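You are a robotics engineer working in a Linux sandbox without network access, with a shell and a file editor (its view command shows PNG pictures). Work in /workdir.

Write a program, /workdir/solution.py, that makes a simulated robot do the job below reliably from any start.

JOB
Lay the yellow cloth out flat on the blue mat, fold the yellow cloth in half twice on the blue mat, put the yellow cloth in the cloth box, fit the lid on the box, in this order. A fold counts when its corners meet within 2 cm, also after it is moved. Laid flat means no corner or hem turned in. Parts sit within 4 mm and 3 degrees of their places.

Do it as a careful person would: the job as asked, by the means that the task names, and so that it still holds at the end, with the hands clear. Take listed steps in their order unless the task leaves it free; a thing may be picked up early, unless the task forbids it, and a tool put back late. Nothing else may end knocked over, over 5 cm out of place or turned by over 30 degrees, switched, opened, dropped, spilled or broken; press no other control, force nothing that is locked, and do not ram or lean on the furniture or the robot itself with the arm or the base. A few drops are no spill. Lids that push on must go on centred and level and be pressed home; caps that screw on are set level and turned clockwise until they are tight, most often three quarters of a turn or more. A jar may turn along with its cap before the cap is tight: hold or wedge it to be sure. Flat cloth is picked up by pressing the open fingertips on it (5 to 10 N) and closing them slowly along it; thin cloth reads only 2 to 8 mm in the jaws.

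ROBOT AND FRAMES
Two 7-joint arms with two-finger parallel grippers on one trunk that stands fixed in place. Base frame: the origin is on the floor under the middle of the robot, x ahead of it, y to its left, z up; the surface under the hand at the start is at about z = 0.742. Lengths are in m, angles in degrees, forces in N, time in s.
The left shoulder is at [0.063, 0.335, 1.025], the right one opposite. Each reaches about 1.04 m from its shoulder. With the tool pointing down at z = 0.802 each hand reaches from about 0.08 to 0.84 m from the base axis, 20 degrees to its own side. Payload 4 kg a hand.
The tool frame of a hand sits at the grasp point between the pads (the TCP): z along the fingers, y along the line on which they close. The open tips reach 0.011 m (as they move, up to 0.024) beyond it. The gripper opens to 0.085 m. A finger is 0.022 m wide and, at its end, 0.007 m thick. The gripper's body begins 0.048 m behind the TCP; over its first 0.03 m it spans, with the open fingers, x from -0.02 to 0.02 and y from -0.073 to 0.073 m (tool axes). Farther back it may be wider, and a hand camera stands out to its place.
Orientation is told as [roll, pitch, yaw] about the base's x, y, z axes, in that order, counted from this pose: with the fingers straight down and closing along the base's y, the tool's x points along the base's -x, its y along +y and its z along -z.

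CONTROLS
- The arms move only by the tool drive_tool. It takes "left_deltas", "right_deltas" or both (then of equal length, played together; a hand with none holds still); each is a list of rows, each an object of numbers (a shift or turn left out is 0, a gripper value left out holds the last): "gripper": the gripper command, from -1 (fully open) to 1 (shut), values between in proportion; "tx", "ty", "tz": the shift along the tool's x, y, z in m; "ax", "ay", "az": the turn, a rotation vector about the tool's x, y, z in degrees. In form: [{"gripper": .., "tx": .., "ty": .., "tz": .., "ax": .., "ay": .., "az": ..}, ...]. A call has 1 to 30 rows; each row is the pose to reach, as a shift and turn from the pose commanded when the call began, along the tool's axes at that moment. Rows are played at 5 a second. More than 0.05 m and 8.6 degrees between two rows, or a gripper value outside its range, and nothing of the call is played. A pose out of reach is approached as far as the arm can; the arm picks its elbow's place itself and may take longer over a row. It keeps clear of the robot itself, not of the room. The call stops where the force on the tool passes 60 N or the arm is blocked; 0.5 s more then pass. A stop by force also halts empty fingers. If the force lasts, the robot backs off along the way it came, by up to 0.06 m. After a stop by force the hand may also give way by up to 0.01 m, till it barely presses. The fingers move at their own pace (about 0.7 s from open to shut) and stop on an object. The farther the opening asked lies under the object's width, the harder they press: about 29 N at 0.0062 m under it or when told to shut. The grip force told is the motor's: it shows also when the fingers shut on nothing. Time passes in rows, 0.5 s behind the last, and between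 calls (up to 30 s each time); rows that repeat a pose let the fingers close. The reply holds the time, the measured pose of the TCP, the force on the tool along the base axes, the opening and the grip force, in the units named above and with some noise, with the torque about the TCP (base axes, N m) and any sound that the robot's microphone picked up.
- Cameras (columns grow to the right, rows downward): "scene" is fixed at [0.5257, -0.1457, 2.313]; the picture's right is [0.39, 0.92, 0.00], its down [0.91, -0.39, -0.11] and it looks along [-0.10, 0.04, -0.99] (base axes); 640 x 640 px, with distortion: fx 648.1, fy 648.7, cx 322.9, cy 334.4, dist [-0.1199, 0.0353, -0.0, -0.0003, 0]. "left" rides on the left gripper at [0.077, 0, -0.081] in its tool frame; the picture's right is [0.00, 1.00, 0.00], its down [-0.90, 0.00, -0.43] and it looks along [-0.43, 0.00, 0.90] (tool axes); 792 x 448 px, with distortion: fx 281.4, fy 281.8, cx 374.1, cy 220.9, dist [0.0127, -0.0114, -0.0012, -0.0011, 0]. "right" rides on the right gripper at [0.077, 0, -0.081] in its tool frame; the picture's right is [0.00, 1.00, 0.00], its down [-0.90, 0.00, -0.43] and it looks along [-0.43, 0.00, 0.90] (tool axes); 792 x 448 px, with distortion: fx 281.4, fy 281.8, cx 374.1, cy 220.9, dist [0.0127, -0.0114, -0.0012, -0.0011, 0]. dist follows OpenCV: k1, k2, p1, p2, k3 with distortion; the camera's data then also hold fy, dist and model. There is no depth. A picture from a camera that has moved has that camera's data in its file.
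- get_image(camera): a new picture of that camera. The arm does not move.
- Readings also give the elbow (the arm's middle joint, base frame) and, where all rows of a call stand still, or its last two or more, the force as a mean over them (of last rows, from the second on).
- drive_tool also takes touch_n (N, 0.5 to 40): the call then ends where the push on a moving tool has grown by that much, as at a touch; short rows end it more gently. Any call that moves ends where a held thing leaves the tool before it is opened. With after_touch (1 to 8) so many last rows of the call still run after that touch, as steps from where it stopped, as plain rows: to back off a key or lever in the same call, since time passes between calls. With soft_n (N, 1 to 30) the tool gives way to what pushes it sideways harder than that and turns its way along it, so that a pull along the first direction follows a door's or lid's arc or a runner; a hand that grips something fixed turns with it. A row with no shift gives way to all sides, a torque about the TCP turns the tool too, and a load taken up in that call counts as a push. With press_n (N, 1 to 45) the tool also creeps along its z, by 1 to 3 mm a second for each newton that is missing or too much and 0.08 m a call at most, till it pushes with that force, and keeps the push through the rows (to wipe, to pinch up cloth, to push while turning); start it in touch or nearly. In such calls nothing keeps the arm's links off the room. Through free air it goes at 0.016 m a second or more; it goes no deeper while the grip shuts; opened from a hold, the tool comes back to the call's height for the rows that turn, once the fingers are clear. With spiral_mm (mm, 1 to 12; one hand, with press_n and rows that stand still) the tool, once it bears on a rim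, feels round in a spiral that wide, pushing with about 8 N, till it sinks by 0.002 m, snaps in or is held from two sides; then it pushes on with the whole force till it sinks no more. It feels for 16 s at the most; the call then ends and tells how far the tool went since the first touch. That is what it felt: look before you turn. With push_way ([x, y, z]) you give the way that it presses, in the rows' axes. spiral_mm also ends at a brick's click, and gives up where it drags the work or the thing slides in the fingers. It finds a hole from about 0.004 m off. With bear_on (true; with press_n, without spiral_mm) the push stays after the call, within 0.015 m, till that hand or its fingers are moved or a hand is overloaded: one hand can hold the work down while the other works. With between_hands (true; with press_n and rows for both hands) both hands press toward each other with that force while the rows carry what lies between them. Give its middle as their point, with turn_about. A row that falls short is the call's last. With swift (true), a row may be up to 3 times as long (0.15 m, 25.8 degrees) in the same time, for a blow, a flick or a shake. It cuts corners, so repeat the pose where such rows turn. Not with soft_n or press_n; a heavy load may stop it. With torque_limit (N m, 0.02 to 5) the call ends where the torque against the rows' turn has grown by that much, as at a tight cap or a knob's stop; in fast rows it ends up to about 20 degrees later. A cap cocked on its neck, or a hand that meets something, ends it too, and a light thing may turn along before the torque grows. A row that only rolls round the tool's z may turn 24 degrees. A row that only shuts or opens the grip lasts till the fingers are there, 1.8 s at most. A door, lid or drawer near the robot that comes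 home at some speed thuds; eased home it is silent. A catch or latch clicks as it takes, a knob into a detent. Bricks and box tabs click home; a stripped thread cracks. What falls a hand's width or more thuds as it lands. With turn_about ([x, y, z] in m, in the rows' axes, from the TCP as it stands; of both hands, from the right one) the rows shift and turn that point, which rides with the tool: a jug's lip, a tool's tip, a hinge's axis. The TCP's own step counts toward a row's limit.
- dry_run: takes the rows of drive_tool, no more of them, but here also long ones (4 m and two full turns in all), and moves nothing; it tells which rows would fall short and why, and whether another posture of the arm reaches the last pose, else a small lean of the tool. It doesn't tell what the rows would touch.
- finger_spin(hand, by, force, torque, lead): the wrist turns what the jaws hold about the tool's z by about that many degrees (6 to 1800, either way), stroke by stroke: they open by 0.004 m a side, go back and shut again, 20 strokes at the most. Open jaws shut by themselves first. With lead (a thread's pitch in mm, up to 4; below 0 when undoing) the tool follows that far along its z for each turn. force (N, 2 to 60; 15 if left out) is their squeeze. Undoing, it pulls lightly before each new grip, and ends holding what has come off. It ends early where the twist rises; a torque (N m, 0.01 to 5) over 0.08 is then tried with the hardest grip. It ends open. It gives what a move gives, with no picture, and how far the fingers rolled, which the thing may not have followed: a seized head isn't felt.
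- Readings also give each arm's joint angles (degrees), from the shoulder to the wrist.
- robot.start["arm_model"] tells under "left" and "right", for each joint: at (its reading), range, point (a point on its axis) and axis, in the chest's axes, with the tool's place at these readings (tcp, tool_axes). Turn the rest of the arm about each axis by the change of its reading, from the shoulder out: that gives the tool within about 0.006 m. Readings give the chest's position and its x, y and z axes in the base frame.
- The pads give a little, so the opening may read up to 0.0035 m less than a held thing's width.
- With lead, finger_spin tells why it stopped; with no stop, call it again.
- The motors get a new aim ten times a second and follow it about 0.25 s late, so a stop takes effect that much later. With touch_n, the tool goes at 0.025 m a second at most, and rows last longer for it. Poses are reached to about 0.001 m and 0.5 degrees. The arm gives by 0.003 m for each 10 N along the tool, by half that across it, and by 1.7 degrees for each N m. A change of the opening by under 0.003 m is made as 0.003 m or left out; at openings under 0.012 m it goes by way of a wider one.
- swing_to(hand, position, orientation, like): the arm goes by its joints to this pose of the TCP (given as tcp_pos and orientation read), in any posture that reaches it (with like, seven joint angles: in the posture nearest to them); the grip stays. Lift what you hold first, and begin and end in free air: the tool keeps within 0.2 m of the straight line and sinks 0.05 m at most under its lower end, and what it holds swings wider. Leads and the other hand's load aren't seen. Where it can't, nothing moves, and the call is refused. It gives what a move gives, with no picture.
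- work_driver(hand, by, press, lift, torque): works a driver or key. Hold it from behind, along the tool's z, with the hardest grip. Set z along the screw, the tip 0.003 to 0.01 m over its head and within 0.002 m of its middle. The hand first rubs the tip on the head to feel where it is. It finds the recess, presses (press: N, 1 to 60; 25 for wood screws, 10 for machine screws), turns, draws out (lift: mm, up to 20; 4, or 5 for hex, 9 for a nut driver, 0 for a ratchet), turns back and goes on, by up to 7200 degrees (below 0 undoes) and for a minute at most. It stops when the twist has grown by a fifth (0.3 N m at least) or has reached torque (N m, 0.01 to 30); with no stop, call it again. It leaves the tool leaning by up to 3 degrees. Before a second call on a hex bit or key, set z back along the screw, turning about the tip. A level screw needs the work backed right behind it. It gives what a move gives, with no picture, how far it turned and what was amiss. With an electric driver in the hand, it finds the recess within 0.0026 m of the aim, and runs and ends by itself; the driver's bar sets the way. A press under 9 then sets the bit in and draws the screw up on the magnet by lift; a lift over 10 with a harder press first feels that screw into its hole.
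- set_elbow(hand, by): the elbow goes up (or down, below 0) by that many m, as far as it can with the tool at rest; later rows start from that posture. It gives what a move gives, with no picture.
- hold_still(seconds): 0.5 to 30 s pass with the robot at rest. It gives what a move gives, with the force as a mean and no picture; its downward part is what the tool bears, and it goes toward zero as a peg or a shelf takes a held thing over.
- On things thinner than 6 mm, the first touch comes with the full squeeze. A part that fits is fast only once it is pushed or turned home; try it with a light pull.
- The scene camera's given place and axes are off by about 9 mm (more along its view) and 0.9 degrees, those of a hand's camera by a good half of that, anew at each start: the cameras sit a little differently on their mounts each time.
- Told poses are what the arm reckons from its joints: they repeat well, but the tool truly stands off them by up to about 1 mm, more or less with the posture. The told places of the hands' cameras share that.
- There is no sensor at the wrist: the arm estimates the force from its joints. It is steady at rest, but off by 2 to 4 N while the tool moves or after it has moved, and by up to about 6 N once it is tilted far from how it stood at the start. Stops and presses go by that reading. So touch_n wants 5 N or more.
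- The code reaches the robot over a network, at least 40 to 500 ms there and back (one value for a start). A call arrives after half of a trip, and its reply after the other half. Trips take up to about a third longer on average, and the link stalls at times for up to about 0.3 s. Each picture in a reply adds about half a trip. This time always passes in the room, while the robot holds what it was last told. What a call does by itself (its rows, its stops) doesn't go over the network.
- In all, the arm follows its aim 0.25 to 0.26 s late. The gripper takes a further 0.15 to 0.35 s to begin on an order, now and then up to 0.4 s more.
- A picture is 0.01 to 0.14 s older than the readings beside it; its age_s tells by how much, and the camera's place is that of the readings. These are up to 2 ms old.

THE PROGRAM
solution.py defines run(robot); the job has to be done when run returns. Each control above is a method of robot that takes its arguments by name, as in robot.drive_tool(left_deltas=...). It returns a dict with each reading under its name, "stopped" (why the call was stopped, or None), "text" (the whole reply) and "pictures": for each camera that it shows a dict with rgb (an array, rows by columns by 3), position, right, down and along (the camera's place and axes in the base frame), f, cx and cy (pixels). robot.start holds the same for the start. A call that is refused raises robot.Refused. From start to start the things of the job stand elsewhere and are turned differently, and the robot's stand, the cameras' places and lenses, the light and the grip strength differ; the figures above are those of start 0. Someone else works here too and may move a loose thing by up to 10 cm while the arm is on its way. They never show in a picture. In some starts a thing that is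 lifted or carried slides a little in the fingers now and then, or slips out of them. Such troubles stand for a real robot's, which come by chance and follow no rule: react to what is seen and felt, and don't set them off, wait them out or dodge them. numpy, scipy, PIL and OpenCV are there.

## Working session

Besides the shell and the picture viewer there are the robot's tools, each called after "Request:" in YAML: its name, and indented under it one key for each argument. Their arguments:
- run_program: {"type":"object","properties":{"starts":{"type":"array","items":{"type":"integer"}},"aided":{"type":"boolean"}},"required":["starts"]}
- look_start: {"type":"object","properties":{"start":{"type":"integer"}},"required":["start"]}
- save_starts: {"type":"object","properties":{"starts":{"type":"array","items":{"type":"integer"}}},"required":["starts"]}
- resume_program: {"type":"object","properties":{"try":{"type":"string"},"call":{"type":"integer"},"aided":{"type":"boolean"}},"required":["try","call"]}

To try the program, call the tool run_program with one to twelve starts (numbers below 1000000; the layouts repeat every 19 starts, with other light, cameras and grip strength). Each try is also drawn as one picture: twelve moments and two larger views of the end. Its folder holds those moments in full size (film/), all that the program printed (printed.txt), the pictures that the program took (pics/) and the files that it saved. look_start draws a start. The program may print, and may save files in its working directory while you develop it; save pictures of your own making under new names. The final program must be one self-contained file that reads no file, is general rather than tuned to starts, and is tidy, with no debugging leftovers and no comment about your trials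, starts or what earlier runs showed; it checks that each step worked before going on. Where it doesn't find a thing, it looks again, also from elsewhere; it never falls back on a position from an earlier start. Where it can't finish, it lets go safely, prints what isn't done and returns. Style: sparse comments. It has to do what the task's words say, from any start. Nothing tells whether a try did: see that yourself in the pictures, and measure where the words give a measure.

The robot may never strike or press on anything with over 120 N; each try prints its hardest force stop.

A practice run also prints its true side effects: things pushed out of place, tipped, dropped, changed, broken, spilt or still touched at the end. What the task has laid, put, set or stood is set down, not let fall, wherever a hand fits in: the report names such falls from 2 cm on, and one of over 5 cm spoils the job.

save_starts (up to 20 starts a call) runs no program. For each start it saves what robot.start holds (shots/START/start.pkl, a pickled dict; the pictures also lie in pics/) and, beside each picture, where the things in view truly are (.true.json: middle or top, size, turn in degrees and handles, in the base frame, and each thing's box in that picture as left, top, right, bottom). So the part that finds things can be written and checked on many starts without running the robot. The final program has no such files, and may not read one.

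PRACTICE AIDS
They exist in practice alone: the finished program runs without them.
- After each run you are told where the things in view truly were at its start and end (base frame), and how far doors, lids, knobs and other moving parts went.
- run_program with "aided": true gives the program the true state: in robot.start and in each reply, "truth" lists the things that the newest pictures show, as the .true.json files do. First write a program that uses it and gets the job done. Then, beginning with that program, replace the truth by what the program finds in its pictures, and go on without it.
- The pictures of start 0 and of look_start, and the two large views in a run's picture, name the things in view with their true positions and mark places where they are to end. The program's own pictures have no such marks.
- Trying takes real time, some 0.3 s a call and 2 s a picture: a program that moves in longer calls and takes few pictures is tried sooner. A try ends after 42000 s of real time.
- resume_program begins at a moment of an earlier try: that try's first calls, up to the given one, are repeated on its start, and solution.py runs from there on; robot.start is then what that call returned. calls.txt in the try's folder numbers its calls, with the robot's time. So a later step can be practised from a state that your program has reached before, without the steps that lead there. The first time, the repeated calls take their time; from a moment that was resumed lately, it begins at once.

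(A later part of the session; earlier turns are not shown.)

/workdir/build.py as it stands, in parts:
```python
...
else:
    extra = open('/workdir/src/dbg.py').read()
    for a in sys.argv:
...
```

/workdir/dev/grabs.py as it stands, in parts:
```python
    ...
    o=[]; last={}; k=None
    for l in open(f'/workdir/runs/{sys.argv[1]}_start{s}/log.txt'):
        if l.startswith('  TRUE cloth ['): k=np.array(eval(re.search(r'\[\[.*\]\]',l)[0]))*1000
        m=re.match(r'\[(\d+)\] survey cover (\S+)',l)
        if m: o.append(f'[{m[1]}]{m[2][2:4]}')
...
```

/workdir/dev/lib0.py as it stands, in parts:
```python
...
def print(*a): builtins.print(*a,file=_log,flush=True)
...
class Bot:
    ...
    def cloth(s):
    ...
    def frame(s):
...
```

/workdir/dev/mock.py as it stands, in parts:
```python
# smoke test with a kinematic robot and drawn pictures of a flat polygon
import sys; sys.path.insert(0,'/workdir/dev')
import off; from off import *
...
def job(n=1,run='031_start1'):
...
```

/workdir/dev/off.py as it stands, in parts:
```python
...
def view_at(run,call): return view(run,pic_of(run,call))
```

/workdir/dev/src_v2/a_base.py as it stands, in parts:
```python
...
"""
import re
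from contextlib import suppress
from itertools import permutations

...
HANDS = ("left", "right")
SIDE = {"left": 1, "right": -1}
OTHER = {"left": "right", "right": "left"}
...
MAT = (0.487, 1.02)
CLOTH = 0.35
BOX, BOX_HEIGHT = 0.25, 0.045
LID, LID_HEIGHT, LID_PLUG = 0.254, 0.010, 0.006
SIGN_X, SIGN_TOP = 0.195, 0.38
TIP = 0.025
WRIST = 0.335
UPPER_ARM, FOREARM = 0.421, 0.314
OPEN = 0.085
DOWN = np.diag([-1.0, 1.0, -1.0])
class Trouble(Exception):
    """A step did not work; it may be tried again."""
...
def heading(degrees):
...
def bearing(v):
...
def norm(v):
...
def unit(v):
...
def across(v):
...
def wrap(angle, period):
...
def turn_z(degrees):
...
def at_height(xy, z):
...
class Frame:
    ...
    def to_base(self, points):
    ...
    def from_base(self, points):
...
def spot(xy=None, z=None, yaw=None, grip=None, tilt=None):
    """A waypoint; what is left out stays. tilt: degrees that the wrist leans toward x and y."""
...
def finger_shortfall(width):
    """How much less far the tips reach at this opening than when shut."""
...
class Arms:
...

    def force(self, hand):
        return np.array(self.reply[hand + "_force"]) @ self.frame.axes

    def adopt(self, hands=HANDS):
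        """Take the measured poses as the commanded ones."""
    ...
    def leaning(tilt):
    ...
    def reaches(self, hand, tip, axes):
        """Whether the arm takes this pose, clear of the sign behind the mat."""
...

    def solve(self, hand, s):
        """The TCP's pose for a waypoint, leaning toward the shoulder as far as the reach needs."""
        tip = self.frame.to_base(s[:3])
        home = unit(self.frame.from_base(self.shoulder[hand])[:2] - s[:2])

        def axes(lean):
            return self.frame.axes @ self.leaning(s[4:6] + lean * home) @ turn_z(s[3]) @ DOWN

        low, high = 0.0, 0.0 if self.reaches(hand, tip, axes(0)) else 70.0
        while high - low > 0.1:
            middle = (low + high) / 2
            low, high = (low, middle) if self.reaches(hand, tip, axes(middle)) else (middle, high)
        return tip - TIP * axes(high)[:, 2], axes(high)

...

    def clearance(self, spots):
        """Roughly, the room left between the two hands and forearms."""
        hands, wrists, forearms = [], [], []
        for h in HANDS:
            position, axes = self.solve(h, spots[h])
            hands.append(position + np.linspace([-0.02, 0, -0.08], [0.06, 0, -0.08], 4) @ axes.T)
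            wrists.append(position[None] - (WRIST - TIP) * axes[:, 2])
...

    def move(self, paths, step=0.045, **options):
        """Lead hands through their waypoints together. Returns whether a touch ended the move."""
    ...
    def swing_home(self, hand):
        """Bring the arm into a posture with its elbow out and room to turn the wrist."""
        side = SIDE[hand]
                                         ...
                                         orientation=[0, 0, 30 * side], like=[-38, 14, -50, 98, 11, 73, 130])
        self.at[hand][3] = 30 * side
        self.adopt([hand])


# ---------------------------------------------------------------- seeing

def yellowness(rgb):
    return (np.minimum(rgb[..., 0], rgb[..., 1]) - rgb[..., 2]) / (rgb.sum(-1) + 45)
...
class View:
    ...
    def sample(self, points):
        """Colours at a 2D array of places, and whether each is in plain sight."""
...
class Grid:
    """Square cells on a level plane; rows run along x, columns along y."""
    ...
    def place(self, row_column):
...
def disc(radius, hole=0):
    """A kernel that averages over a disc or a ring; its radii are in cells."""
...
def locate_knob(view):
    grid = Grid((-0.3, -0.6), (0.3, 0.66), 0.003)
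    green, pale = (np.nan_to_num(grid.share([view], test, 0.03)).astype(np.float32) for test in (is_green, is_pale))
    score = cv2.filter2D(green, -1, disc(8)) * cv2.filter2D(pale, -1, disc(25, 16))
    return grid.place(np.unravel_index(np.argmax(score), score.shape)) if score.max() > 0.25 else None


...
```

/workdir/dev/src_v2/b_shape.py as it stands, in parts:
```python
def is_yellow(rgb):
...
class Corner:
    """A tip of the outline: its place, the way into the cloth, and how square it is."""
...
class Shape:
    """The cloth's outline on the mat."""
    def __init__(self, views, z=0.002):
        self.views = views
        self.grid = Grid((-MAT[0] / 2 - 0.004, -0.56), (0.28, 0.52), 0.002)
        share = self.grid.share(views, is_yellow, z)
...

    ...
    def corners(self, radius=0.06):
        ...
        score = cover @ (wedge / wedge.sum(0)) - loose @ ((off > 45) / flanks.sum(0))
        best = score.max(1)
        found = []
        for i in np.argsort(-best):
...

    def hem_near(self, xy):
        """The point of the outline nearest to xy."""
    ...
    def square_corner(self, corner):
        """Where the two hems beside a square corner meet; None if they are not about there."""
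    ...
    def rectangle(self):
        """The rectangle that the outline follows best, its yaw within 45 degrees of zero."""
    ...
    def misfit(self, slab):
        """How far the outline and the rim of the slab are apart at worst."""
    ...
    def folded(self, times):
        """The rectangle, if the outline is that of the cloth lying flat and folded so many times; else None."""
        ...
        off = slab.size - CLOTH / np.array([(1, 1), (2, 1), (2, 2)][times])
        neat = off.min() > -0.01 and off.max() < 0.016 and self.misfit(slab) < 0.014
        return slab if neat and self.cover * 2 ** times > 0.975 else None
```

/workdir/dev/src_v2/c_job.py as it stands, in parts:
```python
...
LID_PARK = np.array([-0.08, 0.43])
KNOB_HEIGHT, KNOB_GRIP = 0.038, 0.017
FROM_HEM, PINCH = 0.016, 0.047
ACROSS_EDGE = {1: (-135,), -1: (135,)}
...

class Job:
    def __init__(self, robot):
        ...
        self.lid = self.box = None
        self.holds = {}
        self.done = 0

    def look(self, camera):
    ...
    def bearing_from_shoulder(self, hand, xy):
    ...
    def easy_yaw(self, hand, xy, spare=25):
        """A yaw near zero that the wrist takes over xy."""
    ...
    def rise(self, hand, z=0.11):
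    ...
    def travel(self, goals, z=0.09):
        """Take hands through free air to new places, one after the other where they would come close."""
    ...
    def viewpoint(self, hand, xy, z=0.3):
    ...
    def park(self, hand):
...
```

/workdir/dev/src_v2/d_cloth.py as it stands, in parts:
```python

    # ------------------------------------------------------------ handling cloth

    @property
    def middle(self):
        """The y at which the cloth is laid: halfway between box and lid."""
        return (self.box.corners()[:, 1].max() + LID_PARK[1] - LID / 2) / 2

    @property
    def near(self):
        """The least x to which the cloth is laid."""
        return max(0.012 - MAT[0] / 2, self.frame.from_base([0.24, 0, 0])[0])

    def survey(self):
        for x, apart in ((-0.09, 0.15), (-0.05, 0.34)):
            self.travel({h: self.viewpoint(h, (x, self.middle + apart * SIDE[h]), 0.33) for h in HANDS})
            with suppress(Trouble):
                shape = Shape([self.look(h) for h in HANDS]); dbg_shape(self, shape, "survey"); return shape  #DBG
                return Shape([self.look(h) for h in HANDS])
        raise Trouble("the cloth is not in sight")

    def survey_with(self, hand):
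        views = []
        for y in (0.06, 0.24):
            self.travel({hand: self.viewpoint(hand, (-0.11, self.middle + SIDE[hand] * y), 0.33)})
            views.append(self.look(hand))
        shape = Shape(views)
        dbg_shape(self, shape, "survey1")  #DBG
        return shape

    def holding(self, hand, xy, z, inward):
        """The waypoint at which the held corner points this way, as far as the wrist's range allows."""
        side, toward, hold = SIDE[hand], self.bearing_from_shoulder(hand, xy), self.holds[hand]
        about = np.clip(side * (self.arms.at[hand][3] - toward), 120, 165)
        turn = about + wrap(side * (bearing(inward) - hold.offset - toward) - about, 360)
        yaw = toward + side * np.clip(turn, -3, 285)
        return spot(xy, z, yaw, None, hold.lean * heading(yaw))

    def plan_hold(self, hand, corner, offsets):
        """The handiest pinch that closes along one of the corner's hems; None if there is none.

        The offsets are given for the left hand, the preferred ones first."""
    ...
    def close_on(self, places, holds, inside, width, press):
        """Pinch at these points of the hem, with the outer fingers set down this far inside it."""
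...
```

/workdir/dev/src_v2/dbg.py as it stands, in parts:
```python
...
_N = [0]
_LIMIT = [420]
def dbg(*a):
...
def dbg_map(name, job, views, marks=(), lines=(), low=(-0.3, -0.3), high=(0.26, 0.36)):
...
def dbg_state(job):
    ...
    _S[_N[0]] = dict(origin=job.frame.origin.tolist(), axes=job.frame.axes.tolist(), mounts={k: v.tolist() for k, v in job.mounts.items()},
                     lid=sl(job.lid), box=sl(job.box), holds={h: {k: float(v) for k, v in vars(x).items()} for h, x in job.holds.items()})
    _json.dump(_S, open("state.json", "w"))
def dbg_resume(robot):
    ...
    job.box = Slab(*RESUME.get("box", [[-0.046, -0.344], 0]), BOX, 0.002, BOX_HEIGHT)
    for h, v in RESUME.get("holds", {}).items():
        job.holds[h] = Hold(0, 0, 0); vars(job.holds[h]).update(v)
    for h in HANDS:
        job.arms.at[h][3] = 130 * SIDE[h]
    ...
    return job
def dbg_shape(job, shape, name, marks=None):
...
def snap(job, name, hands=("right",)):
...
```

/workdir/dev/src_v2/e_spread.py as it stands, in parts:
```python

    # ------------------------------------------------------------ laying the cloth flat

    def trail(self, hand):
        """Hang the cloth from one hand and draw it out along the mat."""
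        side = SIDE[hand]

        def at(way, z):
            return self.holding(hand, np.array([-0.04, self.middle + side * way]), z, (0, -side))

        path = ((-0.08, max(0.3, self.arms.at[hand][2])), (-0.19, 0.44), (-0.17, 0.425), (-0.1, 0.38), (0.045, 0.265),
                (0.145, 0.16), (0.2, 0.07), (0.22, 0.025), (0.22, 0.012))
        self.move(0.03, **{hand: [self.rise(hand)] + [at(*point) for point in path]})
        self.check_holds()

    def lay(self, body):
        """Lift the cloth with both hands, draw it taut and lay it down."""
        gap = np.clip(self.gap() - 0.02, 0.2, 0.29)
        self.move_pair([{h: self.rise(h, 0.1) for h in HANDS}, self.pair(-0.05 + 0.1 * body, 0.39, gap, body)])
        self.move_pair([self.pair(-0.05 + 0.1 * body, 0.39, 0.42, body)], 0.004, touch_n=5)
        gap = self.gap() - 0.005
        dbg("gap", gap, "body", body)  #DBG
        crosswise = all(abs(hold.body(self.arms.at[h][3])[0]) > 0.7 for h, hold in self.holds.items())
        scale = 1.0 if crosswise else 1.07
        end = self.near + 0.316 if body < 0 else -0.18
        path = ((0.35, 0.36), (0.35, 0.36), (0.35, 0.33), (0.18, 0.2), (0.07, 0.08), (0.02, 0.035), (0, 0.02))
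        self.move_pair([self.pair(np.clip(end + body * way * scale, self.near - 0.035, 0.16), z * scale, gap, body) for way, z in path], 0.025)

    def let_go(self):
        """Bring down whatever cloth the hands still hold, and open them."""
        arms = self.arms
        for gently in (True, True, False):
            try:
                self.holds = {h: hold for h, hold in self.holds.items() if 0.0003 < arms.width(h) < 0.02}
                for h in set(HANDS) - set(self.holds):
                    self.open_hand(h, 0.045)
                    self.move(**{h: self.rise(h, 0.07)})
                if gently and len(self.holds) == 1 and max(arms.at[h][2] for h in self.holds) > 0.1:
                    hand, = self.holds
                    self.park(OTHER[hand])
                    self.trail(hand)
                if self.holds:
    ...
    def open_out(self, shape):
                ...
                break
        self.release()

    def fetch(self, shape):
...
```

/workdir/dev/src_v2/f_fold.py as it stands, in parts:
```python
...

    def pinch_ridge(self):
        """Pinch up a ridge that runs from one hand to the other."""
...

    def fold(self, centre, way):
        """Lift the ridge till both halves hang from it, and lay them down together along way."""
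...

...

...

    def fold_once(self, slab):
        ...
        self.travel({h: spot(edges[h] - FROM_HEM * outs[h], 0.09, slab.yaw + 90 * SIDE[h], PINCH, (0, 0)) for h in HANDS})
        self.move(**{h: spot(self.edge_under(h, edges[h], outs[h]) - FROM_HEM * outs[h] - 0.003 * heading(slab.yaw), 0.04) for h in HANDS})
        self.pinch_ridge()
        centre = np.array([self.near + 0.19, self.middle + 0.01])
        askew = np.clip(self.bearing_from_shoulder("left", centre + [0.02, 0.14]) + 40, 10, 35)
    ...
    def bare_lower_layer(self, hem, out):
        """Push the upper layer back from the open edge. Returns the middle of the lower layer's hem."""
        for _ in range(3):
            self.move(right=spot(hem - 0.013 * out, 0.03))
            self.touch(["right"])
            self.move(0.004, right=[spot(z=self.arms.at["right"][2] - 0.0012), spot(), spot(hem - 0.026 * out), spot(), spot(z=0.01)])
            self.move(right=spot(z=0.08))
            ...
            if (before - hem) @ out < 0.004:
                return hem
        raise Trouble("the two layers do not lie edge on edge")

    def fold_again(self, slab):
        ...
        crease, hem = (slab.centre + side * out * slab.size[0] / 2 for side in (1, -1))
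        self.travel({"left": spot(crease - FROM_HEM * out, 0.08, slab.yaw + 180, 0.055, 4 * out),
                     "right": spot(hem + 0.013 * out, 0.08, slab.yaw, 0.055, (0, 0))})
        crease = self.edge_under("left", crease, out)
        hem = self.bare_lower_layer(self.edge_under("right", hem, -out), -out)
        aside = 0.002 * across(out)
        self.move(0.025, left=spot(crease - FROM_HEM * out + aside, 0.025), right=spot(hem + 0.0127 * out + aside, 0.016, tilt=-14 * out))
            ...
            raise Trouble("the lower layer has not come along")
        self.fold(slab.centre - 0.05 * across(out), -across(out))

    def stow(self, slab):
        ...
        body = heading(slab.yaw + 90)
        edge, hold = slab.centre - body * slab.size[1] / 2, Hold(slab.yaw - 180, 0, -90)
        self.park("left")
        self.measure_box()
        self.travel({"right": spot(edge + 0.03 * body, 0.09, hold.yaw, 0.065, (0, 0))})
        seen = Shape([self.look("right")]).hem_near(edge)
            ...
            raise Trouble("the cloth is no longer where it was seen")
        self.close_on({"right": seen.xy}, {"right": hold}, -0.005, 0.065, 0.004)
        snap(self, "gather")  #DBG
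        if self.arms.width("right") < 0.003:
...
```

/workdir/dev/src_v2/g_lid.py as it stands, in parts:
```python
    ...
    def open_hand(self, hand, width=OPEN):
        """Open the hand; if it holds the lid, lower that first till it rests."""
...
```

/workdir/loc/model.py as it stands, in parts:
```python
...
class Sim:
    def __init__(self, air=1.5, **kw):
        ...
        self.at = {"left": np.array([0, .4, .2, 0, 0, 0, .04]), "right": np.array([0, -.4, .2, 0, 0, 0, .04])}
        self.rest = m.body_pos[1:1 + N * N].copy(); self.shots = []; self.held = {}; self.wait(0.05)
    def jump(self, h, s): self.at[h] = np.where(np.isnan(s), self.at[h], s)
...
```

View /tmp/a.png

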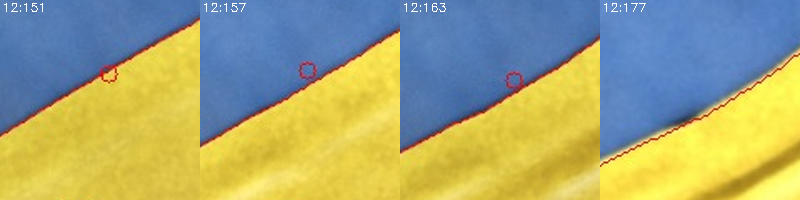

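```bash
cd /workdir && python3 - <<'EOF'
import re
def sub(path, old, new, n=1):
    s=open(path).read(); assert s.count(old)>=1, (path, old); open(path,'w').write(s.replace(old,new,n))
A='src/a_base.py'
sub(A,'CLOTH = 0.35\n','CLOTH = 0.355\n')
sub(A,'import re\nfrom contextlib','import re\nfrom collections import namedtuple\nfrom contextlib')
sub(A,'from itertools import permutations','from itertools import permutations, product')
s=open(A).read()
i=s.index('    def solve(self, hand, s):'); j=s.index('    def clearance(')
s=s[:i]+'''    def has_room(self, hand, tip, axes):
        """Whether the wrist is far enough from the shoulder for the elbow."""
        arm = tip - WRIST * axes[:, 2] - self.shoulder[hand]
        return norm(arm) > 0.265 and norm(arm - [0, 0, UPPER_ARM]) > 0.36

    def takes(self, hand, xy, yaw, tilt):
        """Whether the hand can stand on the mat like this."""
        pose = self.frame.to_base(at_height(xy, 0.01)), self.frame.axes @ self.leaning(tilt) @ turn_z(yaw) @ DOWN
        return self.reaches(hand, *pose) and self.has_room(hand, *pose)

    def solve(self, hand, s):
        """The TCP's pose for a waypoint, with as much more lean as the arm needs."""
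        tip = self.frame.to_base(s[:3])

        def axes(lean):
            return self.frame.axes @ self.leaning(s[4:6] + lean) @ turn_z(s[3]) @ DOWN

        if self.has_room(hand, tip, axes(0)):
            fits, way = self.reaches, unit(self.frame.from_base(self.shoulder[hand])[:2] - s[:2])
        else:
            fits, way = self.has_room, heading(0)
        low, high = 0.0, 0.0 if fits(hand, tip, axes(0)) else 70.0
        while high - low > 0.1:
            middle = (low + high) / 2
            low, high = (low, middle) if fits(hand, tip, axes(middle * way)) else (middle, high)
        return tip - TIP * axes(high * way)[:, 2], axes(high * way)

    def level_tilt(self, hand, xy, yaw, most=16):
        """The least lean that reaches xy and keeps both fingertips on the mat, or None."""
        tilts = (lean * heading(yaw) for lean in sorted(range(-most, most + 1, 2), key=abs))
        return next((tilt for tilt in tilts if self.takes(hand, xy, yaw, 0.95 * tilt)), None)

'''+s[j:]
s=s.replace('''        self.at[hand][3] = 30 * side
        self.adopt([hand])
''','''        self.at[hand][3] = 30 * side
        self.adopt([hand])

    def awkward(self, hand):
        _, lift, twist, *_ = self.reply[hand + "_joint angles"]
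        return lift < 5 or not -85 < twist < -20
''')
s=s.replace('''    def force(self, hand):''','''    def squeeze(self, hand):
        return self.reply[hand + "_grasp_force"]

    def force(self, hand):''')
s=s.replace('''    grid = Grid((-0.3, -0.6), (0.3, 0.66), 0.003)
''','''    grid = Grid((-0.3, -0.56), (0.2, 0.56), 0.003)
''').replace('''    score = cv2.filter2D(green, -1, disc(8)) * cv2.filter2D(pale, -1, disc(25, 16))
''','''    score = cv2.filter2D(green, -1, disc(8)) * (cv2.filter2D(pale, -1, disc(25, 16)) > 0.8)
''')
open(A,'w').write(s)

B='src/b_shape.py'
sub(B,'''        best = score.max(1)
''','''        best = score.max(1) * (self.outline[:, 0] > TABLE_EDGE + 0.007)
''')
sub(B,'Grid((-MAT[0] / 2 - 0.004, -0.56)','Grid((TABLE_EDGE - 0.004, -0.56)')
sub(A,'CLOTH = 0.355\n','TABLE_EDGE = -MAT[0] / 2\nCLOTH = 0.355\n')
sub(B,'''        neat = off.min() > -0.01 and off.max() < 0.016 and self.misfit(slab) < 0.014
        return slab if neat and self.cover * 2 ** times > 0.975 else None
''','''        neat = off.min() > -0.01 and off.max() < 0.011 and self.misfit(slab) < 0.014
        return slab if neat and self.cover * 2 ** times > 0.955 and not self.overhangs() else None

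    def overhangs(self):
        return self.outline[:, 0].min() < TABLE_EDGE + 0.002
''')

C='src/c_job.py'
s=open(C).read()
i=s.index('FROM_HEM, PINCH'); j=s.index('class Job:')
s=s[:i]+'''FROM_HEM, PINCH = 0.016, 0.041
FAR_HEM = 0.135
SQUARE = 0.68
STEPS = ("laying the cloth flat", "the first fold", "the second fold", "putting the cloth in the box", "fitting the lid")

# A pinch at a corner. inset: from the corner to the fingers. carry: the yaw at which the cloth leads to the other hand.
Hold = namedtuple("Hold", "yaw tilt inset carry cost")


'''+s[j:]
s=s.replace("self.holds = {}","self.held = {}")
open(C,'w').write(s)

open('src/d_cloth.py','w').write('''
    # ------------------------------------------------------------ handling cloth

    @property
    def middle(self):
        """The y at which the cloth is laid: halfway between box and lid."""
        return (self.box.corners()[:, 1].max() + LID_PARK[1] - LID / 2) / 2

    def survey(self):
        for x, apart in ((-0.09, 0.15), (-0.05, 0.34)):
            places = {h: self.viewpoint(h, (x, self.middle + apart * SIDE[h]), 0.33) for h in HANDS}
            self.travel(places)
            for hand in filter(self.arms.awkward, HANDS):
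                with suppress(self.robot.Refused):
                    dbg("SWING", hand)  #DBG
                    self.arms.swing_home(hand)
                    self.travel({hand: places[hand]})
            with suppress(Trouble):
                shape = Shape([self.look(h) for h in HANDS]); dbg_shape(self, shape, "survey"); return shape  #DBG
                return Shape([self.look(h) for h in HANDS])
        raise Trouble("the cloth is not in sight")

    def survey_with(self, hand):
        views = []
        for y in (0.22, 0.04):
            self.travel({hand: self.viewpoint(hand, (-0.11, self.middle + SIDE[hand] * y), 0.33)})
            views.append(self.look(hand))
        shape = Shape(views[::-1]); dbg_shape(self, shape, "survey1"); return shape  #DBG
        return Shape(views)

    def plan_hold(self, hand, corner, partner=None):
        """The handiest pinch that closes along one of the corner's hems; None if there is none.

        partner: where the other hand holds the cloth."""
        side, inward = SIDE[hand], bearing(corner.inward)
        toward = self.bearing_from_shoulder(hand, corner.xy + 0.04 * corner.inward)
        swing = wrap(-90 * side - (inward if partner is None else bearing(partner - corner.xy)), 360)
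        options = []
        for quarter, skew in product(range(4), range(-40, 41, 10)):
            turn = (side * (inward + 45 + 90 * quarter + skew - toward) + 3) % 360 - 3
            yaw, along = toward + side * turn, 45 if quarter % 2 else -45
            inset = 0.048 * heading(inward + along) + 0.026 * heading(inward - along) if corner.score > 0.6 else 0.03 * corner.inward
            xy = corner.xy + inset
            tilt = self.arms.level_tilt(hand, xy, yaw, 28) if turn < 280 and self.box.distance(xy) > 0.035 else None
            if tilt is None:
                continue
            camera = np.array([[0.1, 0.025, -0.11], [0.1, -0.025, -0.11]]) @ (self.arms.leaning(tilt) @ turn_z(yaw) @ DOWN).T
            carry = side * (yaw + swing) if partner is not None else 50 + wrap(side * (yaw + swing) - 50, 360)
            twist = abs(carry - np.clip(carry, 0, 100))
            if xy[0] + camera[:, 0].max() < SIGN_X and twist < 100:
                cost = 2 * abs(skew) + norm(tilt) + twist + 0.6 * abs(carry - (90 if partner is not None else 45))
                options.append(Hold(yaw, tilt, inset, side * carry, cost))
        return min(options, key=lambda hold: hold.cost, default=None)

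    @staticmethod
    def over(corner, hold, z=0.09, grip=OPEN):
        return spot(corner.xy + hold.inset, z, hold.yaw, grip, hold.tilt)

    def touch(self, hands):
        self.move(0.02, **{h: spot(z=min(0.014, self.arms.at[h][2])) for h in hands})
        for hand in hands:
            if not self.arms.move({hand: spot(z=-0.018)}, 0.004, touch_n=6):
                raise Trouble("the fingers did not meet the mat")

    def slide_fingers(self, hands, width, press, still=0):
        """Open or shut the fingers slowly while their tips press on the cloth. still: the way to a finger that stays in place."""
        paths = {}
        for h in hands:
            at = self.arms.at[h]
            first = at[6]
            widths = np.arange(first, 0.0149, -0.005) if width < first else [first, *np.arange(0.015, width + 0.001, 0.005)]
            paths[h] = [spot(at[:2] + still * (first - w) / 2, grip=w,
                             z=at[2] - press + finger_shortfall(first) - finger_shortfall(w) + 0.0003 * (k % 2))
                        for k, w in enumerate(widths)] + [spot(grip=width)]
        self.move(**paths)

    def pinch_here(self, hands, press, still=0, thickest=0.006):
        """Press the open fingertips on the cloth, shut them and lift a little. Returns the hands that got nothing."""
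        arms = self.arms
        self.touch(hands)
        self.held.update({h: arms.at[h][3] for h in hands})
        with suppress(Slipped):
            self.slide_fingers(hands, 0, press, still)
        lift = [spot(z=0.015, grip=0), spot()]
        paths = {h: lift for h in hands}
        anew = {h: [spot(z=arms.at[h][2] + 0.001), spot(grip=0.014), spot(), spot(grip=0), spot(), *lift] for h in hands}
        for _ in range(3):
            with suppress(Slipped):
                self.move(0.01, **paths)
            dbg("GRIP", _, *[f"{h[0]}:{arms.width(h) * 1000:.1f}/{arms.squeeze(h):.0f}" for h in paths])  #DBG
            paths = {h: anew[h] for h in hands if arms.width(h) > 0.0007 and (arms.squeeze(h) < 8 or arms.width(h) > thickest)}
            if not paths:
                break
        empty = [h for h in hands if arms.width(h) < 0.0007]
        if empty: dbg("MISS", empty)  #DBG
        for h in empty:
            del self.held[h]
        return empty

    def corner_under(self, hand, corner):
        """The corner as it is seen from close by."""
        near = Shape([self.look(hand)])
        seen = (corner.score > SQUARE and near.square_corner(corner)
                or min(near.corners(0.04) + [near.hem_near(corner.xy)], key=lambda c: norm(c.xy - corner.xy) - 0.02 * (c.score > 0)))
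        dbg_map("close", self, near.views, [seen.xy, corner.xy], [near.outline]); dbg("close", hand, corner.xy, seen.xy, round(seen.score, 2))  #DBG
        if norm(seen.xy - corner.xy) > 0.025 or seen.inward @ corner.inward < 0.5:
            raise Trouble("the cloth is no longer where it was seen")
        return Corner(seen.xy, corner.inward, corner.score)

    def pinch(self, corners, holds):
        """Pinch up the top layer at these corners."""
        for attempt in range(3):
            self.travel({h: self.over(c, holds[h]) for h, c in corners.items()})
            corners = {h: self.corner_under(h, c) for h, c in corners.items()}
            self.move(0.03, **{h: self.over(c, holds[h], 0.05, PINCH + 0.004 * attempt) for h, c in corners.items()})
            empty = self.pinch_here(corners, 0.0025 + 0.0007 * attempt)
            self.held.update({h: holds[h].carry for h in corners if h not in empty})
            if not empty:
                return
            corners = {h: Corner(corners[h].xy, corners[h].inward, 0.5) for h in empty}
        raise Trouble("the cloth could not be pinched")

    def check_holds(self):
        for hand in self.held:
            if self.arms.width(hand) < 0.0004:
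                raise Trouble(f"the {hand} hand has lost the cloth")

    def release(self, width, still=0):
        """Set the pinched cloth down and draw the pleat out with the opening fingers."""
        hands = list(self.held)
        self.touch(hands)
        self.slide_fingers(hands, width, 0.0018, still)
        self.held = {}
        self.move(0.02, **{h: spot(z=0.06) for h in hands})

    def unhand(self, hands):
        self.held = {h: yaw for h, yaw in self.held.items() if h not in hands}
        self.move(0.025, **{h: [spot(grip=max(0.055, self.arms.at[h][6])), spot(), self.rise(h, 0.08)] for h in hands})

    def holding(self, hand, x, aside, z, lean=0):
        """A waypoint on the hand's own side at which the held cloth leads toward the other hand."""
        side, xy = SIDE[hand], np.array([x, self.middle + SIDE[hand] * aside])
        return spot(xy, z, side * np.clip(side * self.held[hand], side * self.easy_yaw(hand, xy, 0), 100), None, (0, side * lean))

    def pair(self, x, z, gap):
        return {h: self.holding(h, x, gap / 2, z, np.clip(300 * (0.27 - gap), 0, 25)) for h in HANDS}

    def move_pair(self, waypoints, step=0.03, **options):
        self.arms.move({h: [w[h] for w in waypoints] for h in HANDS}, step, **options)
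        self.check_holds()

    def gap(self):
        return norm(self.arms.tip("left") - self.arms.tip("right"))

    def trail(self, hand):
        """Hang the cloth from one hand and draw it out along the mat."""
        path = ((-0.08, max(0.3, self.arms.at[hand][2])), (-0.19, 0.43), (-0.17, 0.415), (-0.1, 0.37), (0.045, 0.255),
                (0.145, 0.15), (0.2, 0.07), (0.22, 0.025), (0.22, 0.015))
        self.move(0.03, **{hand: [self.rise(hand)] + [self.holding(hand, -0.04, *point) for point in path]})
        self.check_holds()

    def let_go(self):
        """Bring whatever cloth the hands still hold down on the mat, and open them."""
        arms = self.arms
        for most in (2, 1, 1):
            with suppress(Trouble):
                held = [h for h in self.held if 0.0003 < arms.width(h) < 0.02][:most]
                self.held = {h: self.held[h] for h in held}
                for h in set(HANDS) - set(held):
                    self.open_hand(h, 0.055)
                    self.move(**{h: self.rise(h, 0.07)})
                high = any(arms.at[h][2] > 0.06 for h in held)
                if high and len(held) == 1:
                    self.park(OTHER[held[0]])
                    self.trail(held[0])
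                elif high:
                    shift = [-0.05, self.middle] - np.mean([arms.at[h][:2] for h in held], 0)
                    self.move(0.025, **{h: [spot(arms.at[h][:2] + shift), spot(z=0.04)] for h in held})
                break
        self.unhand(HANDS)
''')

open('src/e_spread.py','w').write('''
    # ------------------------------------------------------------ laying the cloth flat

    def lay(self):
        """Lift the cloth, draw it taut and drag it down over the mat till the held hem is past the table's edge."""
        self.move_pair([{h: self.rise(h, 0.1) for h in HANDS}, self.pair(0.06, 0.37, np.clip(self.gap() - 0.01, 0.17, 0.27))])
        self.move_pair([self.pair(0.06, 0.37, 0.42)], 0.004, touch_n=5)
        gap = self.gap() - 0.005
        dbg("gap", gap, self.held)  #DBG
        path = ((0.14, 0.35), (0.14, 0.35), (0.14, 0.32), (0.12, 0.28), (-0.02, 0.15), (-0.15, 0.06), (TABLE_EDGE - 0.055, 0.025))
        self.move_pair([self.pair(x, z, gap) for x, z in path], 0.025)

    @staticmethod
    def side_tips(shape, held):
        """Places on the sides of the drawn-out cloth, first those that stick out most."""
        distance = norm(shape.outline - held)
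        aside = across(unit(shape.outline[np.argmax(distance)] - held))
        flank = sorted(shape.outline[abs(distance - 0.26) < 0.03], key=lambda xy: xy @ aside)
        tips = [c for c in shape.corners() if 0.19 < norm(c.xy - held) < 0.35] + [shape.hem_near(xy) for xy in flank[:1] + flank[-1:]]
        return sorted(tips, key=lambda c: -abs((c.xy - held) @ aside) - 0.15 * c.score)

    def neighbours(self, shape, held):
        """Square corners that lie a hem's length from the held one."""
        return [] if self.far_corners(shape) else [c for c in shape.corners() if c.score > SQUARE and 0.24 < norm(c.xy - held) < 0.36]

    def open_out(self, shape):
        """Draw the cloth out by one corner; lay it from that corner and a tip, then from the corner that this lays bare."""
        options = [(c, self.plan_hold("left", c)) for c in shape.corners()]
        options = [option for option in options if option[1]]
        if not options:
            return self.fetch(shape)
        corner, hold = max(options, key=lambda option: option[0].score + 2 * norm(option[0].xy - shape.centre))
        self.park("right")
        self.pinch({"left": corner}, {"left": hold})
        self.trail("left")
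        for candidates in (self.side_tips, self.neighbours):
            self.move(left=spot(tilt=(0, 22)))
            left = self.arms.at["left"]
            for corner in candidates(self.survey_with("right"), left[:2]):
                hold = self.plan_hold("right", corner, left[:2])
                if hold and self.arms.clearance({"left": left, "right": self.over(corner, hold)}) > 0:
                    dbg("pick", corner.xy, corner.score, hold)  #DBG
                    break
            else:
                break
            self.pinch({"right": corner}, {"right": hold})
            self.lay()
            if candidates == self.side_tips:
                self.unhand(["right"])
        self.unhand(list(self.held))

    def fetch(self, shape):
        """Pinch the cloth where it is easiest to reach, also in the box, and bring it to the middle of the mat."""
        room = np.minimum(cv2.distanceTransform(shape.mask.astype(np.uint8), cv2.DIST_L2, 3) * shape.grid.cell, 0.035)
        ease = np.minimum(room, abs(self.box.distance(shape.grid.xy)) - 0.015) - 0.02 * norm(shape.grid.xy - [-0.08, self.middle])
        xy = shape.grid.xy[np.unravel_index(np.argmax(ease), ease.shape)]
        hand = "left" if xy[1] > self.middle else "right"
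        self.park(OTHER[hand])
        self.travel({hand: spot(xy, 0.1, self.easy_yaw(hand, xy, 60), 0.05, (0, 0))}, 0.1)
        self.arms.move({hand: spot(z=-0.018)}, 0.004, touch_n=6)
        self.held[hand] = self.arms.at[hand][3]
        self.slide_fingers([hand], 0, 0.003)
        self.move(0.03, **{hand: spot(z=0.36)})
        self.trail(hand)
        self.unhand([hand])

    def edge_to_lift(self, shape):
        """The best two neighbouring corners and their holds, by hand; None if no two show."""
        options = []
        for left, right in permutations([c for c in shape.corners() if c.score > (0.6 if shape.cover > 0.85 else SQUARE)], 2):
            along = unit(left.xy - right.xy)
            inner = across(along) * np.sign((shape.centre - left.xy) @ across(along))
            if (0.29 < norm(left.xy - right.xy) < 0.37 and along[1] > -0.3
                    and left.inward @ unit(inner - along) > 0.88 and right.inward @ unit(inner + along) > 0.88):
                corners = {"left": left, "right": right}
                holds = {h: self.plan_hold(h, corners[h], corners[OTHER[h]].xy) for h in HANDS}
                if all(holds.values()) and self.arms.clearance({h: self.over(corners[h], holds[h]) for h in HANDS}) > 0.005:
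                    options.append((min(left.score, right.score) - sum(hold.cost for hold in holds.values()) / 2000, corners, holds))
        return max(options, key=lambda option: option[0])[1:] if options else None

    @staticmethod
    def far_corners(shape):
        """The two far corners by hand, if the cloth lies in its full width and hangs over the table's edge."""
        slab = shape.rectangle()
        if shape.overhangs() and slab.size[0] > 0.22 and 0.32 < slab.size[1] < 0.39 and shape.cover * CLOTH ** 2 > 0.9 * slab.size.prod():
            ways = {h: heading(slab.yaw + 45 * SIDE[h]) for h in HANDS}
            return {h: Corner(shape.outline[np.argmax(shape.outline @ way)], -way, 0.0) for h, way in ways.items()}
        return None

    @staticmethod
    def slack_diagonal(shape):
        """Where four square corners show, the two that lie across the shorter diagonal, by hand; else None."""
        corners = sorted([c for c in shape.corners()[:4] if c.score > 0.72], key=lambda c: bearing(c.xy - shape.centre))
        if len(corners) < 4 or shape.cover < 0.8:
            return None
        ends = min((corners[::2], corners[1::2]), key=lambda ends: norm(ends[0].xy - ends[1].xy))
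        if 0.012 < CLOTH * 2 ** 0.5 - norm(ends[0].xy - ends[1].xy) < 0.09:
            return dict(zip(HANDS, sorted(ends, key=lambda c: -c.xy[1])))
        return None

    def drag(self, corners, shifts):
        """Press the shut fingertips on two corners and move them through these shifts."""
        places = {h: c.xy + 0.026 * c.inward for h, c in corners.items()}
        self.travel({h: spot(xy, 0.06, self.easy_yaw(h, xy, 10), 0, (0, 0)) for h, xy in places.items()})
        self.touch(HANDS)
        self.move(0.01, **{h: [spot(z=self.arms.at[h][2] - 0.0012)] + [spot(xy + shift) for shift in shifts[h]] + [spot()] for h, xy in places.items()})
        self.move(0.02, **{h: spot(z=0.06) for h in HANDS})

    def stretch(self, corners):
        span = corners["left"].xy - corners["right"].xy
        self.drag(corners, {h: [SIDE[h] * unit(span) * (CLOTH * 2 ** 0.5 - norm(span)) / 2] for h in HANDS})

    def draw_in(self, corners):
        """Draw the far hem taut and on, till the whole cloth is on the mat."""
        span = corners["left"].xy - corners["right"].xy
        width = min(norm(span) + 0.025, CLOTH + 0.002)
        self.drag(corners, {h: [SIDE[h] * unit(span) * (width - norm(span)) / 2, [FAR_HEM, self.middle + SIDE[h] * width / 2] - c.xy]
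                            for h, c in corners.items()})

    def spread(self, shape):
        """Work on the cloth till it lies flat."""
        lays = stretches = 0
        for _ in range(24):
            far, diagonal = self.far_corners(shape), self.slack_diagonal(shape)
            try:
                if self.box.distance(shape.centre) < 0.03:
                    self.fetch(shape)
                elif far and stretches < 2:
                    dbg("STEP draw")  #DBG
                    stretches += 1
                    self.draw_in(far)
                elif diagonal and stretches < 3:
                    dbg("STEP stretch")  #DBG
                    stretches += 1
                    self.stretch(diagonal)
                elif lays < (4 if shape.cover > 0.85 else 2) and (edge := self.edge_to_lift(shape)):
                    dbg("STEP edge", "%.0f" % bearing(edge[0]["left"].xy + edge[0]["right"].xy - 2 * shape.centre)); dbg(edge[1])  #DBG
                    lays, stretches = lays + 1, 0
                    self.pinch(*edge)
                    self.lay()
                    self.unhand(HANDS)
                else:
                    dbg("STEP open")  #DBG
                    lays = stretches = 0
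                    self.open_out(shape)
            except Trouble as trouble:
                dbg("TROUBLE", trouble)  #DBG
                self.let_go()
            shape = self.survey()
            if shape.folded(0):
                return shape
        raise Trouble("the cloth does not lie flat")
''')

F='src/f_fold.py'
s=open(F).read()
i=s.index('    def pinch_ridge('); j=s.index('    def fold(self')
s=s[:i]+'''    def ends_beside(self, hand, inward):
        """How far the cloth reaches on either side of the fingers."""
        view, xy = self.look(hand), self.arms.at[hand][:2]
        line = np.arange(0.12, 0.2, 0.001)[:, None] * across(inward)
        strips = [xy + np.linspace(0, 0.016, 5)[:, None, None] * inward + side * line for side in (1, -1)]
        return [0.12 + 0.001 * np.median(is_yellow(view.sample(at_height(strip, 0.003))[0]).sum(1)) for strip in strips]

    def pinch_ridge(self):
        """Pinch up a ridge that runs from one hand to the other through the middle of all layers."""
        empty = HANDS
        for press in (0.0022, 0.0026, 0.003):
            empty = self.pinch_here(empty, press)
            if not empty:
                break
            self.move(**{h: [spot(z=0.035), spot(grip=PINCH)] for h in empty})
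        else:
            raise Trouble("the cloth could not be pinched")
        snap(self, "pinch")  #DBG
        for hand in HANDS:
            one, other = self.ends_beside(hand, unit(self.arms.at[OTHER[hand]][:2] - self.arms.at[hand][:2]))
            dbg("ENDS", hand, one, other)  #DBG
            if abs(one - other) > 0.02 or one + other > CLOTH - 0.008:
                self.release(PINCH + 0.015)
                raise Trouble("the cloth has not come along evenly")

'''+s[j:]
s=s.replace("self.holds = {}","self.held = {}")
s=s.replace(" - FROM_HEM * outs[h] - 0.003 * heading(slab.yaw), 0.04)"," - FROM_HEM * outs[h], 0.04)")
s=s.replace("np.array([self.near + 0.19, self.middle + 0.01])","np.array([max(-0.04, self.frame.from_base([0.43, 0, 0])[0]), self.middle + 0.01])")
s=s.replace('''        for _ in range(3):
            self.move(right=spot(hem - 0.013 * out, 0.03))''','''        for _ in range(2):
            self.move(right=spot(hem - 0.013 * out, 0.03))''').replace('''[2] - 0.0012), spot(), spot(hem - 0.026''','''[2] - 0.0008), spot(), spot(hem - 0.026''').replace('''                return hem
        raise Trouble("the two layers do not lie edge on edge")
''','''                break
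        return hem
''')
s=s.replace("slab.yaw + 180, 0.055, 4 * out)","slab.yaw + 180, PINCH, 4 * out)").replace("slab.yaw, 0.055, (0, 0))","slab.yaw, PINCH, (0, 0))")
i=s.index('        aside = 0.002 * across(out)'); j=s.index('        self.fold(slab.centre - 0.05')
s=s[:i]+'''        self.move(0.025, left=spot(crease - FROM_HEM * out, 0.025), right=spot(hem + 0.0127 * out, 0.016, tilt=-14 * out))
        snap(self, "bare")  #DBG
        self.pinch_ridge()
'''+s[j:]
s=s.replace('''        edge, hold = slab.centre - body * slab.size[1] / 2, Hold(slab.yaw - 180, 0, -90)
''','''        edge = slab.centre - body * slab.size[1] / 2
''').replace("0.09, hold.yaw, 0.065, (0, 0))","0.09, slab.yaw - 180, 0.065, (0, 0))")
s=s.replace('''        self.close_on({"right": seen.xy}, {"right": hold}, -0.005, 0.065, 0.004)
''','''        self.move(0.03, right=spot(seen.xy + 0.0275 * body, 0.05, tilt=-1.5 * body))
        self.pinch_here(["right"], 0.004, body, thickest=0.02)
''').replace('''            self.release()
            raise Trouble("the fingers did not gather''','''            self.release(0.07, body)
            raise Trouble("the fingers did not gather''').replace('''        self.release()
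        self.move(0.02, right=[spot(box.centre - 0.053''','''        self.release(0.07, body)
        self.move(0.02, right=[spot(box.centre - 0.053''')
open(F,'w').write(s)
D='src/dbg.py'
sub(D,"holds={h: {k: float(v) for k, v in vars(x).items()} for h, x in job.holds.items()})","held={h: float(x) for h, x in job.held.items()})")
sub(D,'''    for h, v in RESUME.get("holds", {}).items():
        job.holds[h] = Hold(0, 0, 0); vars(job.holds[h]).update(v)
''','''    job.held = dict(RESUME.get("held", {}))
''')
EOF
grep -n "holds\b" src/*.py | grep self.holds; grep -n "self.near" src/*.py; python3 build.py && time python3 dev/mock.py
```

```text
1459 lines
spread trouble the cloth does not lie flat 234
spread2 ok 33
fetch ok 9
f1 ok 13
f2 ok 19
stow ok 18
w ok 7
real	0m9.955s
user	0m12.629s
sys	0m0.658s
```

```bash
cd /workdir && cat > dev/plan.py <<'EOF'
# plan.py RUN starts...: what the planner would do at each recorded survey
import sys; sys.path.insert(0,'/workdir/dev')
from mock import *
import time
for s in sys.argv[2:]:
    run=f'{sys.argv[1]}_start{s}'; r,j=job(int(s)%19,run); L=open(f'/workdir/runs/{run}/log.txt').read().split('\n'); o=[]
    for i,l in enumerate(L):
        m=re.match(r'\[(\d+)\] survey cover',l)
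        if not m: continue
        n=int(m[1]); sh=Shape([view_at(run,n-1),view_at(run,n)]); k=np.array(eval(re.search(r'\[\[.*\]\]',L[i+1])[0]))
        who=lambda xy:(lambda d:str(d.argmin()) if d.min()<0.02 else 'x')(norm(k[:,:2]-xy))
        t=time.time(); e=j.edge_to_lift(sh); t=time.time()-t
        if sh.folded(0): d='FLAT'
        elif j.slack_diagonal(sh): d='str'
        elif e: d='e'+who(e[0]['left'].xy)+who(e[0]['right'].xy)+'(%d,%d;%d,%d)'%(*[e[1][h].cost for h in HANDS],*[e[1][h].carry for h in HANDS])
        else:
            op=[(c,j.plan_hold('left',c)) for c in sh.corners()]; op=[x for x in op if x[1]]
            c,h=max(op,key=lambda x:x[0].score+2*norm(x[0].xy-sh.centre)); d='o'+who(c.xy)+'(%d;%d)'%(h.cost,h.carry)
        o.append(f'{n}:{sh.cover*100:.0f}{d}')
    print(s,' '.join(o),'%.1fs'%t,flush=True)
EOF
time python3 dev/plan.py 034 0 2 6 8 9 16 18
```

```text
0 38:24o3(0;45) 81:50e21(1,5;86,-83) 101:92e30(0,1;89,-86) 124:94e32(0,5;90,-80) 144:97FLAT 161:51e21(2,2;86,-93) 194:44e21(2,2;85,-94) 214:49ox(0;45) 247:38o2(0;45) 283:57o3(0;45) 316:64e30(5,8;80,-75) 354:71e03(3,0;96,-90) 387:41o0(0;45) 408:29o0(0;44) 0.0s
2 38:25o3(0;45) 71:54e30(6,1;78,-92) 105:42ox(0;45) 139:61o2(0;45) 172:74o2(0;45) 193:94e21(0,0;91,-90) 213:93e30(4,0;96,-90) 234:98e30(6,0;78,-89) 255:97o0(0;45) 275:93e30(8,0;101,-89) 296:34o0(0;45) 330:59ox(0;45) 364:64ox(0;45) 398:65o2(78;15) 0.0s
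6 38:27ox(0;45) 68:16ox(0;45) 102:36o2(78;15) 135:36o2(2;45) 168:61o0(0;45) 202:74o0(0;45) 222:89o0(0;45) 242:87e32(3,7;95,-76) 276:78o0(0;45) 296:94o0(0;45) 316:89o2(78;15) 337:98o2(78;15) 358:98o2(78;15) 378:90ex2(3,0;83,-91) 412:98e01(0,6;90,-79) 0.0s
8 38:25o3(0;45) 59:43o1(0;45) 93:55e12(9,4;74,-82) 116:88str 125:92str 135:92str 155:92e03(4,4;82,-82) 185:87e03(0,1;89,-86) 218:93e12(1,5;87,-98) 239:90e03(0,0;88,-89) 259:98FLAT 276:51exx(0,1;91,-93) 302:29ox(0;45) 335:46o2(0;44) 369:90e12(1,3;92,-84) 389:97e21(3,8;95,-94) 409:96e21(3,5;95,-93) 0.0s
9 38:24o3(0;45) 71:36o1(0;45) 92:49o3(0;45) 125:69e32(21,19;109,-92) 158:70e32(1,12;93,-89) 191:66e32(12,4;104,-89) 224:64e32(5,17;98,-92) 257:67e21(0,0;89,-90) 290:69o2(26;55) 323:69ox(0;45) 356:68o3(0;45) 389:93e30(28,3;113,-95) 409:97e30(3,1;96,-92) 0.1s
16 38:30o3(0;45) 72:60e21(0,1;89,-88) 106:61o3(0;45) 140:74o3(0;45) 161:48o3(0;45) 195:63e32(6,23;100,-92) 235:57e30(9,0;74,-91) 269:63e32(8,10;101,-89) 302:45e10(5,7;98,-77) 322:94str 331:96FLAT 348:51exx(0,26;90,-81) 373:25o0(0;45) 407:88e10(2,2;85,-93) 0.1s
18 38:22o3(0;45) 71:80e01(2,3;85,-96) 92:95str 112:93e01(1,1;87,-87) 133:91str 142:89e32(1,0;92,-90) 177:34o0(78;15) 210:87e32(0,2;89,-86) 231:94e32(8,3;101,-95) 252:95e32(5,4;98,-98) 272:92e03(2,0;86,-91) 307:26ox(0;45) 342:28ox(0;45) 376:55ox(0;45) 410:49o2(78;15) 0.0s
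real	0m17.175s
user	0m30.357s
sys	0m0.933s
```

```bash
cd /workdir && cat > /tmp/t.py <<'EOF'
import sys; sys.path.insert(0,'/workdir/dev')
from mock import *
for s in (0,6,8,9,16):
    run=f'034_start{s}'; r,j=job(s,run); j.held={'left':45}; o=[]
    for gap,ang in ((0.2,0),(0.3,-5),(0.35,-25),(0.38,-35)):
        left=j.holding('left',-0.2985,gap/2,0.025,22); left[6]=0
        for k in (-45,45):
            B=Corner(left[:2]+0.31*heading(ang+5),heading(ang+180-k),0.8); h=j.plan_hold('right',B,left[:2])
            o.append('-' if not h else '%d/%d/%d/%d'%(h.yaw,norm(h.tilt),h.carry,1000*j.arms.clearance({'left':left,'right':j.over(B,h)})))
    print(s,'lean %.0f'%np.degrees(np.arccos(-j.arms.solve('left',left)[1][2,2])),o)
    L=open(f'/workdir/runs/{run}/log.txt').read().split('\n'); o=[]
    left=j.holding('left',-0.04,0.22,0.015,22); left[6]=0
    for i,l in enumerate(L):
        m=re.match(r'\[(\d+)\] survey1 cover',l)
        if not m: continue
        n=int(m[1]); sh=Shape([view_at(run,n-1),view_at(run,n)]); t=''
        for c in j.side_tips(sh,left[:2]):
            h=j.plan_hold('right',c,left[:2]); cl=h and j.arms.clearance({'left':left,'right':j.over(c,h)})
            if h and cl>0: t+='s%.1f d%d c%d cl%d'%(c.score,1000*norm(c.xy-left[:2]),h.carry,1000*cl); break
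            t+='!' if h else '-'
        o.append(t)
    print('   ',o)
EOF
python3 /tmp/t.py
```

```text
0 lean 34 ['0/0/-95/101', '0/0/-95/88', '-5/0/-95/97', '-5/0/-95/80', '-25/0/-95/118', '-25/0/-95/100', '-35/0/-95/123', '-34/0/-95/110']
    ['s0.6 d323 c-82 cl135', 's0.7 d274 c-93 cl102', 's0.5 d334 c-102 cl163', 's0.3 d302 c-87 cl144', 's0.6 d279 c-103 cl128', 's0.4 d320 c-58 cl172', 's0.0 d230 c-100 cl61']
6 lean 24 ['0/12/-95/84', '20/26/-74/24', '-5/18/-95/84', '24/28/-65/64', '-25/0/-95/134', '-5/26/-75/86', '-34/0/-95/143', '-15/18/-75/108']
    ['s0.5 d233 c-32 cl86', 's0.7 d201 c-81 cl15', 's0.3 d262 c-102 cl107', 's0.4 d308 c-80 cl139', 's0.2 d260 c-102 cl89', 's0.4 d330 c-105 cl168', 's0.7 d228 c-54 cl75']
8 lean 43 ['0/0/-95/74', '0/0/-94/9', '-5/0/-95/78', '-5/0/-95/20', '-25/0/-95/102', '-25/0/-95/84', '-35/0/-95/107', '-34/0/-95/97']
    ['s0.0 d285 c-60 cl147', 's0.3 d328 c-68 cl171', 's0.3 d268 c-81 cl107', 's0.8 d281 c-75 cl120', 's0.0 d234 c-101 cl68']
9 lean 22 ['0/10/-95/109', '0/26/-95/41', '-5/14/-95/108', '15/26/-75/84', '-25/0/-95/148', '-14/24/-84/100', '-35/0/-95/156', '-24/16/-84/120']
    ['s0.7 d215 c-110 cl80', 's0.0 d273 c-66 cl120', 's0.4 d287 c-109 cl130', 's0.4 d317 c-110 cl156', 's0.2 d325 c-102 cl156', 's0.3 d206 c-61 cl61', 's0.3 d333 c-101 cl162', 's0.4 d314 c-103 cl144', 's0.3 d306 c-86 cl138', 's0.3 d240 c-57 cl77', 's0.8 d225 c-31 cl64']
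16 lean 22 ['0/10/-95/103', '9/26/-85/44', '-5/16/-95/100', '25/27/-64/86', '-25/0/-95/145', '-5/22/-75/104', '-35/0/-95/154', '-25/26/-85/105']
    ['s0.4 d348 c-107 cl181', 's0.3 d335 c-104 cl167', 's0.4 d214 c-92 cl32', 's0.0 d288 c-110 cl129', 's0.0 d277 c-62 cl122', 's0.2 d328 c-74 cl169', 's0.2 d206 c-104 cl34', 's0.0 d245 c-58 cl91', 's0.6 d233 c-113 cl77']
```

```bash
cd /workdir && sed -i 's/_LIMIT = \[420\]/_LIMIT = [260]/' src/dbg.py && python3 build.py
```

```text
1459 lines
```

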